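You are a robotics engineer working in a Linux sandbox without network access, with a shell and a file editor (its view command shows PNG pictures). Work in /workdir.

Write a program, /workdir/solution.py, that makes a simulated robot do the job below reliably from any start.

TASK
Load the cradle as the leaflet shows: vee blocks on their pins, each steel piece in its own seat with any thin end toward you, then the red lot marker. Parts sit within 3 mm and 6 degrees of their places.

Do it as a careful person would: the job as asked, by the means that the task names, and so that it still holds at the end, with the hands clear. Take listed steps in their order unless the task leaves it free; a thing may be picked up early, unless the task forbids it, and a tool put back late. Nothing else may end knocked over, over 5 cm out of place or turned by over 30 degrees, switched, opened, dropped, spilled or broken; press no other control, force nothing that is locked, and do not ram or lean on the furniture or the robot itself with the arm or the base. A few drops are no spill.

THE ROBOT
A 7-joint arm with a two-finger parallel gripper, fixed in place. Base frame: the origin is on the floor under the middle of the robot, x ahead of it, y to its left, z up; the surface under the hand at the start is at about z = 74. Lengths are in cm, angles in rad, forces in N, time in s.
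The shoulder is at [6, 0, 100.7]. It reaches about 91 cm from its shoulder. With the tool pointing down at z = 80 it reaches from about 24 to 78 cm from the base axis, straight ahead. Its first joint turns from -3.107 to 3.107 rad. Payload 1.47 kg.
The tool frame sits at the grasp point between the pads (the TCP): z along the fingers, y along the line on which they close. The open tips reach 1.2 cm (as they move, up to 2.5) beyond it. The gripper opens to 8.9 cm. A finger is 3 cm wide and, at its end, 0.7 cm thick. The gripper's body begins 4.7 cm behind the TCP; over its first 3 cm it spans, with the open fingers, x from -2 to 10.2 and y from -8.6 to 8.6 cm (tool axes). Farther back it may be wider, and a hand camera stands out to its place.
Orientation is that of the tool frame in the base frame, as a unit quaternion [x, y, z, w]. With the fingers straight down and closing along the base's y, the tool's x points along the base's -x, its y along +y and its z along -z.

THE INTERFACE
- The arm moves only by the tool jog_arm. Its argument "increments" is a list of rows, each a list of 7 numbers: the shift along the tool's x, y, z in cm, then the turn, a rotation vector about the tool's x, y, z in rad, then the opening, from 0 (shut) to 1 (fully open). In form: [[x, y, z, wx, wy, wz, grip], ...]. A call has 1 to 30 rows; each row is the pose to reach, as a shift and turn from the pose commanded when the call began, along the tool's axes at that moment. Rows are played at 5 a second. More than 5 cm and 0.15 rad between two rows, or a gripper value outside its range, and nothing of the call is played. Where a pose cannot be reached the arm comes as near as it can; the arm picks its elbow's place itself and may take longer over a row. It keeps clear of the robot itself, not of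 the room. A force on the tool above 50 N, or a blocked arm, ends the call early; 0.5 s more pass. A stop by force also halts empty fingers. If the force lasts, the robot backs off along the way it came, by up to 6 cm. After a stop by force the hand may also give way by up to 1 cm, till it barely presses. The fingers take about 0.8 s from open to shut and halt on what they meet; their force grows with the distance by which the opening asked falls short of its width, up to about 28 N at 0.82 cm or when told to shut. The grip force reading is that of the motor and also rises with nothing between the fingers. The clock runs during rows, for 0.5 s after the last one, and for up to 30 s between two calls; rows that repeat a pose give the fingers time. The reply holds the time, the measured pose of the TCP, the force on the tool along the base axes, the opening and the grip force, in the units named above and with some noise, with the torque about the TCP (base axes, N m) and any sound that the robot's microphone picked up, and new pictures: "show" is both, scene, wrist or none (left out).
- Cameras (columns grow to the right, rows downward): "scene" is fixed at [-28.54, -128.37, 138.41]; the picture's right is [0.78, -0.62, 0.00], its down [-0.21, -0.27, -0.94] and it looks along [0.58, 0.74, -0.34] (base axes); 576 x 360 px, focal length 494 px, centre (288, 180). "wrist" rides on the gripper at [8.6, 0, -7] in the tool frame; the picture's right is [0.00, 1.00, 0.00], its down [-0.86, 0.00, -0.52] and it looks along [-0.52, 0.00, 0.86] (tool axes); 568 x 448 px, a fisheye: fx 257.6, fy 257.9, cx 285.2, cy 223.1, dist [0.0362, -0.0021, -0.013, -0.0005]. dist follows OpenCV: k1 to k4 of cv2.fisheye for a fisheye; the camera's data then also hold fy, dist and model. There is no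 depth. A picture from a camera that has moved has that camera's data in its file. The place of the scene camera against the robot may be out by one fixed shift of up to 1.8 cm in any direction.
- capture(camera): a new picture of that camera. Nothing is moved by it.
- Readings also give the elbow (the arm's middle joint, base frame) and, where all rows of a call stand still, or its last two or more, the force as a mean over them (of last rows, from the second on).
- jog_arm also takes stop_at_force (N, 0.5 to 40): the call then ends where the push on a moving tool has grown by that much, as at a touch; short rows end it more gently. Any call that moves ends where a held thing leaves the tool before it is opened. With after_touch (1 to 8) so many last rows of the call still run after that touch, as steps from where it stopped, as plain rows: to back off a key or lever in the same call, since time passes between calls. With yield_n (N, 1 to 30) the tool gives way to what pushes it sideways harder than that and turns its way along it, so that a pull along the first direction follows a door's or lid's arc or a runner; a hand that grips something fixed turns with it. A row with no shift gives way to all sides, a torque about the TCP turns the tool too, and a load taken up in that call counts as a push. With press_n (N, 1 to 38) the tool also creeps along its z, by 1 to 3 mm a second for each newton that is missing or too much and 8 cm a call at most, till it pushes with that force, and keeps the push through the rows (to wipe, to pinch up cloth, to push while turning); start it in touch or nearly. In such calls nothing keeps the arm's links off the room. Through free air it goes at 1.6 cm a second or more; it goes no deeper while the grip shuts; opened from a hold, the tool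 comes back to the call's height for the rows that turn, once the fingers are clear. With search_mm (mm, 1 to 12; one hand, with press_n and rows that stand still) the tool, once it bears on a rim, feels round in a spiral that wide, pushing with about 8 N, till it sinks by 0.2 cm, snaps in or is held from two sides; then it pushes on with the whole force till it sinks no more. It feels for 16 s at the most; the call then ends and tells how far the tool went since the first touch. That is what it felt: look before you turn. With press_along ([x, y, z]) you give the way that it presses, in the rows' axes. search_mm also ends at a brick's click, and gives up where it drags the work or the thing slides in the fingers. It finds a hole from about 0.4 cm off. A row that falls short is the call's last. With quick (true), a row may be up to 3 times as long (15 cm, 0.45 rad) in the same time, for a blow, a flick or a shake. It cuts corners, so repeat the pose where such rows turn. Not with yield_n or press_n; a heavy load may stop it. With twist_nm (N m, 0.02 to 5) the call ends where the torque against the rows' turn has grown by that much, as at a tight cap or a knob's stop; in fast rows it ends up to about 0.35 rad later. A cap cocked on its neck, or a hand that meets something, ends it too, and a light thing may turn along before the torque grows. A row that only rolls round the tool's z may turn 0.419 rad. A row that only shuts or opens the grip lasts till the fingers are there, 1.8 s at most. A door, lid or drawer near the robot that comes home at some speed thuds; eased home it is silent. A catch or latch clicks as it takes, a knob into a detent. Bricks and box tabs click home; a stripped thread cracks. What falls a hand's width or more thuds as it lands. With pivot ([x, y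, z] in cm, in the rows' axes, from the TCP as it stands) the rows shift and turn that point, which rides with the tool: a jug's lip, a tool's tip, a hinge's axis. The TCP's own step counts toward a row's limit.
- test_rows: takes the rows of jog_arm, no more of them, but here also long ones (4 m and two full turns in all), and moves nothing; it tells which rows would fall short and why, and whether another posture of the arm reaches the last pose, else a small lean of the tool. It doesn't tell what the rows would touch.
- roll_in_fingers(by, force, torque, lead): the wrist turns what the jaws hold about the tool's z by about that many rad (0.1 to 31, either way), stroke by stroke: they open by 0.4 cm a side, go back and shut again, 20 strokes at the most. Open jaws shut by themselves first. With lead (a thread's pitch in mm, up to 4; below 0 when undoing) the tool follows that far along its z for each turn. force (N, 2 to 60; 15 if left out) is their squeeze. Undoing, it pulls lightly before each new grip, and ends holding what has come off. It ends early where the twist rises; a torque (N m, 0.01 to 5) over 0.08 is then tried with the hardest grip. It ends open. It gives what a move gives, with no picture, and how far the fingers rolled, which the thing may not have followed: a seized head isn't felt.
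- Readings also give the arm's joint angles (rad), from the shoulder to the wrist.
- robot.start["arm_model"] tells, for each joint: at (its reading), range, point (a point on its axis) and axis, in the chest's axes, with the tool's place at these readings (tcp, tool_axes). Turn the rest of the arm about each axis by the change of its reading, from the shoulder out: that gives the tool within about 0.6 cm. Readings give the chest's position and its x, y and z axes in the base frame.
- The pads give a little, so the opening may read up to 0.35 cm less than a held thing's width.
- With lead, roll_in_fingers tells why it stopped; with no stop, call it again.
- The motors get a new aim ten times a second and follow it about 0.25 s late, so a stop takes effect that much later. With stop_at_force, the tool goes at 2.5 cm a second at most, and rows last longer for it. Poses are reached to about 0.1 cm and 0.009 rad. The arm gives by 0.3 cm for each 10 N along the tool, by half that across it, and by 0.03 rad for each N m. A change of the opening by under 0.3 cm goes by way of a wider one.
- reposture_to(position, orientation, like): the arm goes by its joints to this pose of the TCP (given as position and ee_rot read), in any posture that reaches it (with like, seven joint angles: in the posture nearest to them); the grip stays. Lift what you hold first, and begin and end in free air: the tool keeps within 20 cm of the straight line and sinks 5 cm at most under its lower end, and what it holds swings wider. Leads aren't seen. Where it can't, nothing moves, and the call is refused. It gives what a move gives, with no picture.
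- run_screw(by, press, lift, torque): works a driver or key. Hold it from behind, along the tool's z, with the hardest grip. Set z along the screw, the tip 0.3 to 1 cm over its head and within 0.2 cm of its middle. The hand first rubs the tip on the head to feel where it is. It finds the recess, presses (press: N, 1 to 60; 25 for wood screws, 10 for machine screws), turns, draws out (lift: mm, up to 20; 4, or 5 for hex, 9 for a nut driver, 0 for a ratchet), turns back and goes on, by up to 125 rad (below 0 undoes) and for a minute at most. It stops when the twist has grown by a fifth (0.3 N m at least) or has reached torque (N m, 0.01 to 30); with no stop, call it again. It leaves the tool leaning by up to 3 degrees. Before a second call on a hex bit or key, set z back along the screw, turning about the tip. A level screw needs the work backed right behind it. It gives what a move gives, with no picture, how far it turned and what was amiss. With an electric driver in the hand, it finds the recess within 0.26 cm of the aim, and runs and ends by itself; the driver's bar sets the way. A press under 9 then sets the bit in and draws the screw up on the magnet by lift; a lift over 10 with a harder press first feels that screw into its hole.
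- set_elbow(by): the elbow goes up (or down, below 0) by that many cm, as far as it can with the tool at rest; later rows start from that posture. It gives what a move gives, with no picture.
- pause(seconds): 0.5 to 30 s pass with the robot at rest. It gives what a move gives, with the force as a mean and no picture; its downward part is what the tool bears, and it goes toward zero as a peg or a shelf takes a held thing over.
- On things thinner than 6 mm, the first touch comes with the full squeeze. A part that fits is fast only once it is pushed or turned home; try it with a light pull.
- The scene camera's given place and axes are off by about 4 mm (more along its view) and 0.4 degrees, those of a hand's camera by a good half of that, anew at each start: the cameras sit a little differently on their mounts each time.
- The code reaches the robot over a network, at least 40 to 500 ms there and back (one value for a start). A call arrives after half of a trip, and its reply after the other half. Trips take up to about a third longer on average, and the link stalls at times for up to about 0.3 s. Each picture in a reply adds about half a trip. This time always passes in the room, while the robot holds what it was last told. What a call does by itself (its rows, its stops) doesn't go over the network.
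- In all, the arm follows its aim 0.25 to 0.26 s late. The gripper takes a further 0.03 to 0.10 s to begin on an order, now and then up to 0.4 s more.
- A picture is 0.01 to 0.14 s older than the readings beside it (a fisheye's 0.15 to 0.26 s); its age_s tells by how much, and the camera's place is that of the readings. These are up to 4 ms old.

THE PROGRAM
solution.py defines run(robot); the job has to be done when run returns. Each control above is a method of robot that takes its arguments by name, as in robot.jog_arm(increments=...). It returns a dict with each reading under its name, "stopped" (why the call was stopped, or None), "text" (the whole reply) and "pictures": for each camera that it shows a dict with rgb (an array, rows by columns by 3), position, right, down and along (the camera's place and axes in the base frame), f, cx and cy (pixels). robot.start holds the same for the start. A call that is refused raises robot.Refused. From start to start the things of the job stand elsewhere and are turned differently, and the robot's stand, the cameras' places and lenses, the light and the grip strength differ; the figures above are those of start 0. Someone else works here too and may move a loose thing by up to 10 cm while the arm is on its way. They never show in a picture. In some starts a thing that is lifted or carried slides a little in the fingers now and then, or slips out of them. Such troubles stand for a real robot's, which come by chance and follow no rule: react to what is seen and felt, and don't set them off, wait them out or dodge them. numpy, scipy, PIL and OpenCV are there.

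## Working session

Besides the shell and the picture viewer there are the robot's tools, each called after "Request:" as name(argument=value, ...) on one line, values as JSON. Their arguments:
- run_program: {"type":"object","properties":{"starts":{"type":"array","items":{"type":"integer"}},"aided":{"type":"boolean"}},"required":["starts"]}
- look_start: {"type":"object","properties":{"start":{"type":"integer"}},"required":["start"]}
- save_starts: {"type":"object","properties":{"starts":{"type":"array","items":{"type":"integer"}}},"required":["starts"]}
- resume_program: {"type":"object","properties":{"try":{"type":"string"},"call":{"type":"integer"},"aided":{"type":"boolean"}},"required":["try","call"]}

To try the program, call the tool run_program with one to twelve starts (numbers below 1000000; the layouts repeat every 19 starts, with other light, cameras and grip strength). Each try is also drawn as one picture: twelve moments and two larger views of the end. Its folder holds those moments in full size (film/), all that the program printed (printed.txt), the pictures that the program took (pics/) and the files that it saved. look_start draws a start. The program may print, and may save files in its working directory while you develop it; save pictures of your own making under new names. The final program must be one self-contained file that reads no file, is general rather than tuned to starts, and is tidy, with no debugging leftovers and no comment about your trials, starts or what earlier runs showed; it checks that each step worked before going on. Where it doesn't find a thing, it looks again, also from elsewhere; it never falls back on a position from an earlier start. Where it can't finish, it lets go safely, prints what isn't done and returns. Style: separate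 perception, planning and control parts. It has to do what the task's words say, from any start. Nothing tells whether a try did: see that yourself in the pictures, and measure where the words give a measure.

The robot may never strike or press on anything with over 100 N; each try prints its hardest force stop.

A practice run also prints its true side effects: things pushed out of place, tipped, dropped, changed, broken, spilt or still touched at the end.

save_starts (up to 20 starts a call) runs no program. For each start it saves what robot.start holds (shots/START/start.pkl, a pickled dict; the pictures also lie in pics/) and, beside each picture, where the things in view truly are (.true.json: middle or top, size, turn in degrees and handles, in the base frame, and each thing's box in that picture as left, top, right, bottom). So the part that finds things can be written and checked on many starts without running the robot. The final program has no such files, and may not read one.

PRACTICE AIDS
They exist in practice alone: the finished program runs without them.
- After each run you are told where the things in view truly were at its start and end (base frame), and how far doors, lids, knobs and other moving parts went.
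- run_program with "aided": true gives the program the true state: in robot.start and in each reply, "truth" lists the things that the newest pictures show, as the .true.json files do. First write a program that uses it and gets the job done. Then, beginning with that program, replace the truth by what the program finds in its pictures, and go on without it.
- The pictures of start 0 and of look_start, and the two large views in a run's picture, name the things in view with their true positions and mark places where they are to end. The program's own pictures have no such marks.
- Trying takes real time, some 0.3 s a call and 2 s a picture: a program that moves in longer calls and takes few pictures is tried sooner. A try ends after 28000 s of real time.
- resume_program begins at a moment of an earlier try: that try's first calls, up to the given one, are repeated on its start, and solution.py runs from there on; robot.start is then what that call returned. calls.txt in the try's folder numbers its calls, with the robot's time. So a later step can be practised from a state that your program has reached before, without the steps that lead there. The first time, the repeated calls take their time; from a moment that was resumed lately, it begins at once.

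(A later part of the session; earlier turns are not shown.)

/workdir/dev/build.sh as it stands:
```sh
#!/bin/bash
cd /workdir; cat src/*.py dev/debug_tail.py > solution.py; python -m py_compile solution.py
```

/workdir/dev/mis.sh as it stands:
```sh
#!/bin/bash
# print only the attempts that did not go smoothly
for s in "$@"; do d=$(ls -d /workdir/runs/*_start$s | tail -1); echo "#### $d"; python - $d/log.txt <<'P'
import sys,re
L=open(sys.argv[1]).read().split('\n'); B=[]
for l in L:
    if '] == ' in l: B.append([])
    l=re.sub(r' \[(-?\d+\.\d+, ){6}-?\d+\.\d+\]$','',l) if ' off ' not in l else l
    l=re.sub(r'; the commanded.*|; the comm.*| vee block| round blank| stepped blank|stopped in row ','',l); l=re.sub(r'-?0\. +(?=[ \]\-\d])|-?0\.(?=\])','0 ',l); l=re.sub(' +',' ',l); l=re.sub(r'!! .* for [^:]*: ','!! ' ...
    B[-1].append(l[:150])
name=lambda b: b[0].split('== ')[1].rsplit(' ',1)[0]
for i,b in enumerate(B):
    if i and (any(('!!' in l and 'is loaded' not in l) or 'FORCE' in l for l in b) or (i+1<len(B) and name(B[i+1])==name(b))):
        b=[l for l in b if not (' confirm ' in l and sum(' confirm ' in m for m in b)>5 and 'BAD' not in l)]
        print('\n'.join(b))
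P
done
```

```bash
cd /workdir && cat src/2_detect.py; cat dev/lib.py dev/t14.py dev/t27.py dev/ed.py
```

```text
def agreement(body, views, others, least=6):
    """From 0 to 1: how well the pictures bear out a body's colour and its edges.

    It is 0 where fewer than least outline points for each cm of the body's size are in view.
    """
    colours, edges = [], []
    for view in views:
        e = trace(view, body, others, True)
        if e:
            inside, outside = (sample(view.evidence(body.kind.colour), e.pixels + s * e.normals) for s in (-2.5, 2.5))
            colours.append(inside * (1 - outside))
            offset, weight = measure_edges(view, trace(view, body, others, False), 4)
            edges.append(weight * np.exp(-0.5 * offset ** 2))
    if sum(map(len, colours)) < least * min(body.solid.radius, 10):
        return 0.0
    return float(np.sqrt(np.concatenate(colours).mean() * np.concatenate(edges).mean()))


# =============================================================================
# Perception: finding the things
# =============================================================================


class TopView:
    """Several views laid over each other on a level raster, with known bodies left out."""

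    def __init__(self, views, frame, xs, ys, cell, known=()):
        self.frame, self.cell = frame, cell
        self.points = frame.apply(grid(np.arange(*xs, cell), np.arange(*ys, cell), [0])[:, :, 0])
        self.layers = []
        for view in views:
            pixels, sights = view.project(self.points), view.pose.p - self.points
            weight = sights[..., 2] ** 2 / np.linalg.norm(sights, axis=-1) ** 4
            self.layers.append((view, pixels, weight * sample(view.usable & ~view.cover(known, 2), pixels)))

    def evidence(self, colour):
        total = sum(weight * sample(view.evidence(colour), pixels) for view, pixels, weight in self.layers)
        return (total / (sum(weight for _, _, weight in self.layers) + 1e-6)).astype(np.float32)

    def matches(self, colour, shape, size, yaws, count=1):
        """Best (score, pose) at which the colour fills a shape, given by signed distance, but not its surround."""
        image, best = self.evidence(colour), []
        ticks = np.arange(-int(size / self.cell), int(size / self.cell) + 1) * self.cell
        scores = []
        for yaw in yaws:
            u, v, _ = np.moveaxis(grid(ticks, ticks, [0])[:, :, 0] @ turn(yaw * Z), -1, 0)
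            inside, around = shape(u, v) < 0, np.abs(shape(u, v) - 1.5) < 0.8
            kernel = inside / inside.sum() - around / around.sum()
            scores.append(cv2.filter2D(image, -1, kernel, borderType=cv2.BORDER_REPLICATE))
        score, index = np.max(scores, 0), np.argmax(scores, 0)
        for _ in range(count):
            at = np.unravel_index(score.argmax(), score.shape)
            best.append((float(score[at]), Pose(self.points[at], self.frame.R @ turn(yaws[index[at]] * Z))))
            u, v, _ = np.moveaxis(best[-1][1].local(self.points), -1, 0)
            score[shape(u, v) < 1.0] = -1
        return best


def rectangle(half_length, half_width):
    return lambda u, v: np.maximum(np.abs(u) - half_length, np.abs(v) - half_width)


WORK_AREA = (-32, 46), (-62, 60)  # x and y around the cradle
SURE, LIKELY = 0.72, 0.5  # levels of agreement
HALF_TURN = np.radians(np.arange(-90, 90, 3))
ON_BENCH = (2, 2, 0.01, 1e-4, 1e-4, 0.5)
ANYHOW = (2, 2, 2, 0.5, 0.5, 0.5)


def find_cradle(views, bench_height):
    """The cradle, or None: a steel ring with its x pointing away from the robot."""
    top = TopView(views, Pose([0, 0, bench_height + 2]), (10, 110), (-80, 80), 0.4)
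    score, pose = top.matches("steel", lambda u, v: np.abs(rectangle(RAIL_X, BAR_Y)(u, v)) - 1.2, 23, HALF_TURN)[0]
    if pose.R[:, 0] @ pose.p < 0:
        pose = pose.turned(np.pi * Z)
    return fit(Body(CRADLE, pose.shifted(-2 * Z)), views, [], ON_BENCH, COARSE[2:]) if score > 0.45 else None


def find_leaflet(views, cradle):
    top = TopView(views, cradle.pose, (6, 45), (-50, 50), 0.5, [cradle])
    score, pose = top.matches("paper", lambda u, v: np.where(u < 5, np.maximum(-u, np.abs(v) - 21), 9), 25,
                              HALF_TURN[15:-15])[0]
    return fit(Body(LEAFLET, pose), views, [], ON_BENCH, COARSE[1:] + FINE) if score > 0.25 else None


def find_board(views, cradle, known):
    top = TopView(views, cradle.pose.shifted(0.6 * Z), *WORK_AREA, 0.5, known)
    score, pose = top.matches("wood", rectangle(15.7, 7.2), 21, HALF_TURN)[0]
    return fit(Body(BOARD, pose.shifted(-0.6 * Z)), views, known, ON_BENCH, COARSE[1:] + FINE) if score > 0.35 else None


def find_bench(views, cradle):
    """The outline of the bench around the cradle, in the base frame."""
    top = TopView(views, cradle.pose, *WORK_AREA, 0.5)
    bench = cv2.morphologyEx(np.uint8(top.evidence("bench") > 0.4), cv2.MORPH_OPEN, disc(4))
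    return cv2.convexHull(np.float32(np.vstack([top.points[bench > 0], cradle.corners])[:, :2]))


def best_views(views, point, count=4):
    """The nearest views that show a point."""
    showing = [v for v in views if sample(v.usable, v.project(point + ring(1.5, 0, 6))).mean() > 0.4]
    return sorted(showing, key=lambda v: np.linalg.norm(v.pose.p - point))[:count]


def best_fit(guesses, views, others, spread, keep):
    """(agreement, body) of the best of some guesses; the most promising are fitted in full."""
    rough = [fit(guess, views, others, spread, COARSE[1:3]) for guess in guesses]
    if len(rough) > keep:
        rough = sorted(rough, key=lambda body: -agreement(body, views, others))[:keep]
    fitted = [fit(body, views, others, spread, COARSE[2:] + FINE) for body in rough]
    return max(((agreement(body, views, others), body) for body in fitted), key=lambda pair: pair[0])


def explain_small_part(kind, hint, views, others):
    """A block or the marker near a pose on the bench: upright if that fits, else fallen over or leaning."""
    yaws = [turn(yaw * Z) @ hint.R for yaw in np.radians(np.arange(0, 360, 45))]
    is_block = kind in BLOCKS
    results = [best_fit([resting(kind, R, hint.p) for R in yaws[:4 if is_block else 1]], views, others, ON_BENCH, 2)]
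    if results[0][0] < SURE:
        for side in (np.pi / 2 * X, np.pi * X, np.pi / 2 * Y)[:3 if is_block else 2]:
            score, body = best_fit([resting(kind, R @ turn(side), hint.p) for R in yaws], views, others, ON_BENCH, 3)
            results.append((score - 0.03, body))
    if max(score for score, _ in results) < SURE and len(views) > 1:
        score, body = best_fit([body for _, body in results], views, others, ANYHOW, 4)
        results.append((score - 0.08, body))
    return max(results, key=lambda pair: pair[0])


def finish(body, views):
    """A rod's lightness against what lies beside it, and how finely it is patterned along its middle."""
    lightness, pattern = [], []
    for view in views:
        eye = body.pose.local(view.pose.p)
        facing = unit(eye * [1, 1, 0])
        offsets = [np.cos(a) * 1.2 * facing + np.sin(a) * 1.2 * np.cross(Z, facing) for a in np.linspace(-0.9, 0.9, 9)]
        offsets += [away * np.cross(Z, facing) for away in (-4, -3, 3, 4)]
        pixels = view.project(body.pose.apply(np.array(offsets)[:, None] + np.arange(-3, 3, 0.05)[:, None] * Z))
        if sample(view.usable, pixels[4]).mean() > 0.8:
            light = np.log(sample(view.rgb, pixels)[..., 1] + 4)
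            lightness.append(np.median(light[:9]) - np.percentile(light[9:], 75))
            pattern.append(np.abs(cv2.blur(light[:9], (3, 1)) - cv2.blur(light[:9], (31, 1))).mean())
    return (np.median(lightness), np.median(pattern)) if lightness else (0.0, 0.012)


def explain_rod(kind, hint, views, others):
    """A steel piece near a pose on the bench, level or propped up, whichever way round fits better."""
    results = []
    for side in (1, -1)[:len(kind.solid.steps)]:
        guesses = [Body(kind, Pose(hint.p + (1.7 + 3 * abs(slope)) * Z, hint.R @ turn((side * np.pi / 2 + slope) * Y)))
                   for slope in (0, -0.25, 0.25)]
        results.append(best_fit(guesses, views, others, (2, 2, 0.7, 0.2, 0.2, 0.3), 2))
    return max(results, key=lambda pair: pair[0])


def explain_polished(hint, views, others):
    """One of the three grey steel pieces, told apart by lightness, by the shaft's grooves and by shape."""
    plain = explain_rod(BRIGHT, hint, views, others)
    lightness, pattern = finish(plain[1], views)
    if lightness < -0.62 and pattern < 0.02:
        return explain_rod(DARK, hint, views, others)
    flanged = explain_rod(SHAFT, hint, views, others)
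    return flanged if flanged[0] + 15 * (pattern - 0.012) > plain[0] else plain


class Scene:
    """What is known about the bench and the things on it."""

    def __init__(self, cradle):
        self.cradle, self.leaflet, self.board, self.bench = cradle, None, None, None
        self.loose, self.seated = [], {}

    @property
    def height(self):
        return self.cradle.pose.p[2]

    def fixtures(self):
        return [b for b in (self.cradle, Body(FITTINGS, self.cradle.pose), self.leaflet, self.board) if b]

    def bodies(self, but=None):
        return [b for b in self.fixtures() + self.loose + list(self.seated.values()) if b is not but]

    def screens(self, but=None):
        """The bodies that can hide a part from the camera."""
        return [b for b in self.bodies(but) if b.kind is not FITTINGS]

    def without(self, part):
        scene = copy(self)
        scene.loose = [b for b in self.loose if b is not part]
        return scene

    def place(self, seat):
        return self.cradle.pose @ seat.pose

    def inside_bench(self, point):
        """How far a point lies within the bench's edge."""
        return cv2.pointPolygonTest(self.bench, (float(point[0]), float(point[1])), True)

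    def missing(self):
        return Counter(s.kind for s in SEATS if s not in self.seated) - Counter(b.kind for b in self.loose)

    def find_furniture(self, views):
        self.leaflet = find_leaflet(views, self.cradle) or self.leaflet
        self.board = find_board(views, self.cradle, self.screens(self.board)) or self.board
        self.bench = find_bench(views, self.cradle)

    def find_parts(self, views, levels=(0,)):
        """Add the missing parts that the views show, on the bench or at other levels above it."""
        for level, colour in product(levels, ("red", "blue", "yellow", "rust", "steel")):
            kinds = [kind for kind in self.missing().elements() if kind.colour == colour]
            if kinds:
                for score, body in sorted(self._candidates(views, kinds, level), key=lambda pair: -pair[0]):
                    if score > LIKELY + 0.1 * (body.kind not in POLISHED) and self._has_room_for(body):
                        self.loose.append(body)

    def _candidates(self, views, kinds, level):
        kind, others = kinds[0], self.screens()
        alike = [b for b in self.bodies() if b.kind.colour in (kind.colour, "paper")]
        top = TopView(views, self.cradle.pose.shifted((level + 1.7) * Z), *WORK_AREA, 0.3, alike)
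        shape, size, yaws = (rectangle(6, 1), 9, HALF_TURN[::2]) if kind in RODS else (rectangle(1.7, 1), 5, HALF_TURN[::5])
        hints = [pose.shifted(-1.7 * Z) for score, pose in top.matches(kind.colour, shape, size, yaws, len(kinds) + 12)
                 if score > 0.35 and self.inside_bench(pose.p) > -1.5 and np.linalg.norm(pose.p - SHOULDER) < 95]
        for hint in hints[:len(kinds) + 2]:
            near = best_views(views, hint.p + 1.7 * Z)
            if kind in POLISHED:
                yield explain_polished(hint, near, others)
            else:
                yield (explain_rod if kind in RODS else explain_small_part)(kind, hint, near, others)

    def _has_room_for(self, body):
        return body.kind in self.missing() and all(b.distance(body.middle[None])[0] > 0.3 for b in self.screens())

    def measure(self, part, views):
        """Fit a loose part anew. Returns it, or forgets it and returns None if it is no longer there."""
        others = self.screens(part)
        if part.kind not in RODS and lies_flat(part, self.height):
            spread = ON_BENCH
        else:
            spread = (1, 1, 0.7, 0.2, 0.2, 0.3) if len(views) > 1 else (1, 1, 0.03, 0.005, 0.005, 0.3)
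        fits = [fit(part, views, others, spread, stages) for stages in (FINE, WIDE + FINE, COARSE + FINE)]
        score, body = max(((agreement(b, views, others), b) for b in fits), key=lambda pair: pair[0])
        self.loose.remove(part)
        log("measure", part.kind.name, round(score, 2), body.middle - part.middle)
        if score < LIKELY + 0.1 * (body.kind not in POLISHED) - 0.18 * (misfit(body, part.pose)[0] < 0.25):
            return None
        self.loose.append(body)
        return body

    def refresh(self, views, around, but=None):
        """Follow the loose parts near a point that are in plain view and no longer where they were."""
        for part in list(self.loose):
            if part is not but and np.linalg.norm(part.middle - around) < 18:
                others = self.screens(part)
                showing = [v for v in views if in_plain_view(v, part, others)]
                if showing and agreement(part, showing, others) < 0.35:
                    self.measure(part, showing)
        self.find_parts(views)


def in_plain_view(view, body, others):
    return np.mean(sample(view.usable, view.project(body.corners)) & ~hidden(view.pose.p, body.corners, others, -0.2)) > 0.7


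def sweep_pads(body, view, others):
    """The poses between the pads, however far from the expected one, that cover most of a held body's colour."""
    gain = (view.evidence(body.kind.colour) - 0.5) * view.usable
    gain = np.where(view.cover([b for b in others if b.kind.colour == body.kind.colour], 2), np.minimum(gain, 0.1), gain)
    axes, pads = view.tool.R, view.tool.apply(box((-1.3, 0, 1.3), [0], (0, 1.2, 2.3)))
    turned = [body.pose.turned(angle * axes[:, 1], body.middle) for angle in np.radians(np.arange(0, 360, 12))]
    guesses = [Body(body.kind, pose.shifted(axes @ shift))
               for pose, shift in product(turned, box(np.linspace(-3, 3, 9), [0], np.linspace(-1.5, 3, 7)))]
    return sorted((g for g in guesses if g.distance(pads).min() < -0.3), key=lambda g: -gain[view.cover([g])].sum())[:12]


def measure_held(body, view, others):
    """(agreement, body) for a part in the fingers, which may have slid along the pads or turned between them."""
    def fitted(guess, spread, stages, bonus=0.0):
        result = fit(guess, [view], others, spread, stages, axes=view.tool.R)
        return agreement(result, [view], others, 1.5) + bonus, result

    loose = (1, 0.05, 1, 0.005, 0.3, 0.01)
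    by_colour = (1, 0.05, 0.02, 0.005, 0.1, 0.01) if body.kind in POLISHED else loose
    rough = fitted(body, by_colour, COARSE[:1] + COARSE)[1]
    results = [fitted(body, (0.04, 0.04, 0.02, 0.003, 0.006, 0.005), FINE, 0.04), fitted(body, loose, WIDE + FINE),
               fitted(rough, loose, FINE), fitted(rough, loose, WIDE + FINE)]
    score, best = max(results, key=lambda pair: pair[0])
    if score < 0.55 or misfit(best, body.pose)[0] > 0.5:
        results += [fitted(fitted(guess, by_colour, COARSE)[1], loose, WIDE[1:] + FINE, -0.03 * misfit(guess, body.pose)[1])
                    for guess in sweep_pads(body, view, others)]
    a, b = max(results, key=lambda pair: pair[0]); axes = view.tool.R; log("held", np.array([results[0][0], score, a]), (b.middle - body.middle) @ axes, round((turn_vector(b.pose.R @ body.pose.R.T) @ axes)[1], 2))
    return max(results, key=lambda pair: pair[0])


def measure_seated(kind, place, views, others):
    """(agreement, body) for a part that should be at its place."""
    others, free = [b for b in others if b.kind is not CRADLE], 0.3 if len(views) > 1 else 0.02
    spread = (0.02, 0.05, 0.5, 0.005, 0.005, 0.005) if kind in RODS else (0.3, 0.3, free, 0.1 * free, 0.1 * free, 0.05)
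    fits = [fit(Body(kind, place), views, others, spread, stages, axes=place.R) for stages in (FINE, COARSE[1:] + FINE)]
    return max(((agreement(body, views, others, 1.5), body) for body in fits), key=lambda pair: pair[0])


import glob,pickle,sys,time
sys.path.append('/workdir/tmp'); from mont import mont
exec(compile(''.join(open(f).read() for f in sorted(glob.glob('/workdir/src/*.py'))),'/workdir/solution.py','exec'))
np.set_printoptions(suppress=True,precision=3,linewidth=200)
KINDS={k.name:k for k in (LOW,HIGH,MARKER,DARK,BRIGHT,STEPPED,SHAFT)}
def mkview(r,cam): return View(r['pictures']['wrist'],cam,Pose(r['position'],Rotation.from_quat(r['ee_rot']).as_matrix()),r['opening'])
def load(s):
    b,st,sh=pickle.load(open(f'/workdir/data/s{s}.pkl','rb'))
    th={}
    for r in [r for n,r in sh][::-1]+[st]:
        for t in r['truth']:
            if not any(u['name']==t['name'] and np.linalg.norm(np.subtract(u['centre'],t['centre']))<1 for u in th.values()): th[len(th)]=t
    cam=Camera(); V=[mkview(r,cam) for n,r in sh]; cam.bench_tint=bench_tint(V[0],74)
    return b,cam,V,list(th.values())
def draw(v,bodies,scale=2,mask=False):
    im=v.picture['rgb'][:,:,::-1].copy()
    if mask: im[~v.usable]=im[~v.usable]//2+np.uint8([0,60,0])
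    im=cv2.resize(im,None,fx=scale,fy=scale,interpolation=cv2.INTER_CUBIC)
    for b in bodies:
        p,a,o=b.solid.outline(b.pose.local(v.pose.p))
        for (x,y),oo in zip((v.project(b.pose.apply(p))+.5)*scale-.5,o):
            if abs(x)<5000 and abs(y)<5000: cv2.circle(im,(int(round(x)),int(round(y))),1 if scale>1.4 else 0,(0,255,0) if oo else (255,0,255),-1)
    return im
def crop(v,bodies,size=300,half=None):
    uv=v.project(bodies[0].pose.apply(bodies[0].solid.corners)); c=(uv.max(0)+uv.min(0))/2; h=half or np.ptp(uv,axis=0).max()/2*1.25+5
    sc=min(size/(2*h),8); im=draw(v,bodies,sc)
    return cv2.getRectSubPix(im,(size,size),tuple(map(float,np.round(c*sc))))
def loadcal(s):
    b,cam,V,th=load(s); cam.error,L=pickle.load(open(f'/workdir/data/c{s}.pkl','rb'))
    for v in V: v.apply_calibration(); v.usable=v._free_of_hand()
    return cam,V,th,[Body({**KINDS,'cradle':CRADLE}[n],Pose(p,R)) for n,p,R in L]

def truebody(t,off=np.zeros(3)):
    k=KINDS[t['name']]; c=np.array(t['centre'])+off; R=turn(np.radians(t['yaw'])*Z)
    if k in RODS: return Body(k,Pose(c,R@turn(np.pi/2*X)))
    return Body(k,Pose(c-Z*t['size'][2]/2,R))
def log(*a): pass
def loadscene(s):
    cam,V,th,B=loadcal(s); sc=Scene(B[0]); K={**KINDS,'board':BOARD,'leaflet':LEAFLET}
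    sc.bench,L=pickle.load(open(f'/workdir/data/w{s}.pkl','rb')); L=[Body(K[n],Pose(p,R)) for n,p,R in L]
    sc.leaflet,sc.board,*sc.loose=L
    return sc,V,th

ALLK={**KINDS,'board':BOARD,'leaflet':LEAFLET,'cradle':CRADLE,'pins and tabs':FITTINGS}
class Run:
    def __init__(s,n):
        s.dir=sorted(glob.glob(f'/workdir/runs/{n}*' if isinstance(n,str) else f'/workdir/runs/*_start{n}'))[-1]
        s.shots,e,t,B,s.bench=pickle.load(open(s.dir+'/shots.pkl','rb')); s.cam=Camera(); s.cam.error=e; s.cam.bench_tint=t
        s.bodies=[Body(ALLK[n],Pose(p,R)) for n,p,R in B]
    def __getitem__(s,i):
        pic,p,R,o,*_=s.shots[i-1]; return View({**pic,'rgb':cv2.imdecode(pic['rgb'],1)},s.cam,Pose(p,R),o)
    def scene(s,i):
        L,S=s.shots[i-1][4]; sc=Scene(s.bodies[0]); sc.bench=s.bench
        sc.leaflet=next((b for b in s.bodies if b.kind is LEAFLET),None); sc.board=next((b for b in s.bodies if b.kind is BOARD),None)
        sc.loose=[Body(ALLK[n],Pose(p,R)) for n,p,R in L]; sc.seated={SEATS[i]:Body(SEATS[i].kind,Pose(p,R)) for i,p,R in S}
        return sc
def plan_view(sc,c,tools=[],extra=[],half=22,size=480):
    im=np.full((size,size,3),230,np.uint8); k=size/2/half
    px=lambda P:np.int32(np.c_[size/2-(P[:,1]-c[1])*k,size/2-(P[:,0]-c[0])*k])
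    col={'blue':(200,80,0),'yellow':(0,200,220),'red':(0,0,200),'rust':(30,70,140),'steel':(120,120,120),'wood':(110,170,210),'paper':(255,255,255)}
    for b in sc.bodies():
        for p in b.solid.pieces:
            h=cv2.convexHull(px(b.pose.apply(p))); cv2.fillPoly(im,[h],col[b.kind.colour]); cv2.polylines(im,[h],True,(0,0,0))
    for b in extra:
        for p in b.solid.pieces: cv2.polylines(im,[cv2.convexHull(px(b.pose.apply(p)))],True,(0,160,0))
    for t,o in tools:
        for p in finger_boxes(o): cv2.polylines(im,[cv2.convexHull(px(t.apply(p)))],True,(255,0,255))
    for r in (75,80,85): cv2.polylines(im,[px(ring(r,0,200)+SHOULDER)],True,(0,0,255))
    return im
from lib import *
for s in map(int,sys.argv[1:]):
    sc,V,th=loadscene(s); t0=time.time(); out=''
    for seat in SEATS:
      for k in range(5):
        parts=sorted((b for b in sc.loose if b.kind is seat.kind),key=lambda b:np.linalg.norm(b.middle-sc.place(seat).p))
        g=plan_pick(sc,parts,seat,[])
        if not g: out+=f' | {seat.kind.name[:4]} NONE'; sc.loose.remove(parts[0]); break
        b=g.part; sc.loose.remove(b); q=to_polar(g.tool); r=g.seat and not g.drag and plan_seating(sc,g.load,g.width,seat)
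        if g.cost>4 or not r: out+=f' | {b.kind.name[:4]} c{g.cost:.1f} r{q[1]:.0f} t{np.degrees(tilt_of(g.tool)):.0f} gap{g.opening-g.width:.1f} in{g.load.middle[::2].round(1)}'
        if r:
            if not plan_path(sc,g.tool,q[5],r.tool.shifted(2*Z),g.width,g.load): out+=' NOPATH'
            break
        r=g.drag or plan_parking(sc,g.load,g.width,parking_spots(sc)); sc.loose.append(Body(b.kind,r.tool@g.load.pose)); out+=f' DRAG{(sc.loose[-1].middle-b.middle).round(1)[:2]}' if g.drag else ' PARK'
      sc.seated[seat]=Body(seat.kind,sc.place(seat))
    print(s,round(time.time()-t0),out)
from lib import *
ims=[]
for s in (8,14,16):
    sc,V,th=loadscene(s); b=max((b for b in sc.loose if b.kind is STEPPED),key=lambda b:np.linalg.norm(b.middle-SHOULDER))
    sc.loose=[q for q in sc.loose if q is b or q.kind in (SHAFT,MARKER)]; t0=time.time()
    P=easier_places(sc,b,10); print(s,time.time()-t0,sc.inside_bench(b.middle),[(round(c,1),(p.p-b.pose.p)[:2].round(0)) for c,p in P])
    g=plan_drag(sc,b,lambda t:0,30); print(time.time()-t0,g and (g.cost,g.load.middle,to_polar(g.tool)))
    ims.append(plan_view(sc,b.middle,[(g.tool,g.opening)] if g else [],[Body(b.kind,p) for c,p in P[:3]]))
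mont(ims,3,'../tmp/m1.png')
import glob
def rep(old,new,count=1):
    hits=[p for p in sorted(glob.glob('/workdir/src/*.py')) if old in open(p).read()]
    assert len(hits)==1,(hits,old[:80])
    s=open(hits[0]).read(); assert s.count(old)==count,(s.count(old),old[:80])
    open(hits[0],'w').write(s.replace(old,new))
def repdef(name,new):
    "replace a function or method by name (new includes its def line, at its indentation)"
    import re
    found=[]
    for p in sorted(glob.glob('/workdir/src/*.py')):
        L=open(p).read().split('\n')
        for i,l in enumerate(L):
            m=re.match(r'( *)def '+re.escape(name.strip())+r'\(',l)
            if m and len(m[1])==len(name)-len(name.lstrip()): found.append((p,L,i,len(m[1])))
    assert len(found)==1,(name,len(found))
    p,L,i,ind=found[0]; j=i+1
    while j<len(L) and (not L[j].strip() or len(L[j])-len(L[j].lstrip())>ind): j+=1
    if new.strip():
        while not L[j-1].strip(): j-=1
    L[i:j]=new.strip('\n').split('\n') if new.strip() else []
    open(p,'w').write('\n'.join(L))
```

```bash
cd /workdir && dev/build.sh && echo ok
```

```text
ok
```

Request:
run_program(starts=[7], aided=true)

```text
start 7: the program ran to its end; ended at 662 s after 246 calls; force stops 0; side effects: none; picture: runs/017_start7/film.png
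truly, at the start (base frame, cm): low vee block middle [38.7, 11.7, 75.3], turned -81.0 degrees; low vee block middle [46.6, 32.9, 75.3], turned -112.0 degrees; low vee block middle [62.8, 2.5, 75.3], turned 74.0 degrees; low vee block middle [78.6, 17.8, 75.3], turned -136.0 degrees; low vee block middle [35.5, 22.8, 75.3], turned 110.0 degrees; low vee block middle [40.3, 25.5, 75.3], turned 92.0 degrees; low vee block middle [42.7, 6.2, 75.3], turned 160.0 degrees; high vee block middle [65.8, 22.7, 75.6], turned 130.0 degrees; high vee block middle [52.1, 19.3, 75.6], turned 48.0 degrees; low vee block middle [68.4, 15.4, 75.3], turned 136.0 degrees; lot marker middle [41.9, -2.9, 76.2], turned 162.0 degrees; dark round blank middle [37.8, -24.1, 75.4], turned -112.0 degrees; bright round blank middle [36.4, -37.2, 75.9], turned 97.0 degrees; rusty stepped blank middle [68.2, -50.3, 75.5], turned 166.0 degrees; rusty stepped blank middle [42.8, -31.5, 75.5], turned 90.0 degrees; flanged shaft middle [38.4, -52.0, 75.8], turned 105.0 degrees
truly, at the end (base frame, cm): low vee block middle [58.3, -17.2, 77.7], turned -90.0 degrees; low vee block middle [49.9, -4.8, 77.7], turned -90.0 degrees; low vee block middle [58.3, 1.4, 77.7], turned 90.0 degrees; low vee block middle [49.9, -23.4, 77.7], turned -90.0 degrees; low vee block middle [58.3, -23.4, 77.7], turned 90.0 degrees; low vee block middle [49.9, 1.4, 77.7], turned 90.0 degrees; low vee block middle [58.3, -4.8, 77.7], turned -90.0 degrees; high vee block middle [49.9, -17.2, 78.0], turned -90.0 degrees; high vee block middle [49.9, -11.0, 78.0], turned 90.0 degrees; low vee block middle [58.3, -11.0, 77.7], turned 90.0 degrees; lot marker middle [54.1, 6.0, 78.6], turned -19.0 degrees; dark round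 blank middle [54.0, 1.4, 79.6], turned -90.0 degrees; bright round blank middle [54.2, -4.8, 79.5], turned 90.0 degrees; rusty stepped blank middle [54.2, -17.2, 79.7], turned -90.0 degrees; rusty stepped blank middle [54.0, -11.0, 79.7], turned -90.0 degrees; flanged shaft middle [54.2, -23.4, 79.4], turned -90.0 degrees
1 mishaps; [116] !! The cradle is loaded.
```

```bash
cd /workdir && dev/mis.sh 7; tail -1 runs/017_start7/log.txt
```

```text
#### /workdir/runs/017_start7
[41] == low for near pins 2 234.3
[42] measure low 0.83 [ 0.03 -0.06 0 ]
[42] grasp low 0.0 [ 0.68 52.19 76.99 0 0 0.5 ] 4.2 2.0 at [-7.4 43.8 1.3] up [0 0 1.] in [ 0 0 1.7]
[43] measure low 0.0 [-0.06 -0.05 0 ]
[43] !! it is not between the fingers
[116] cpu 49
```

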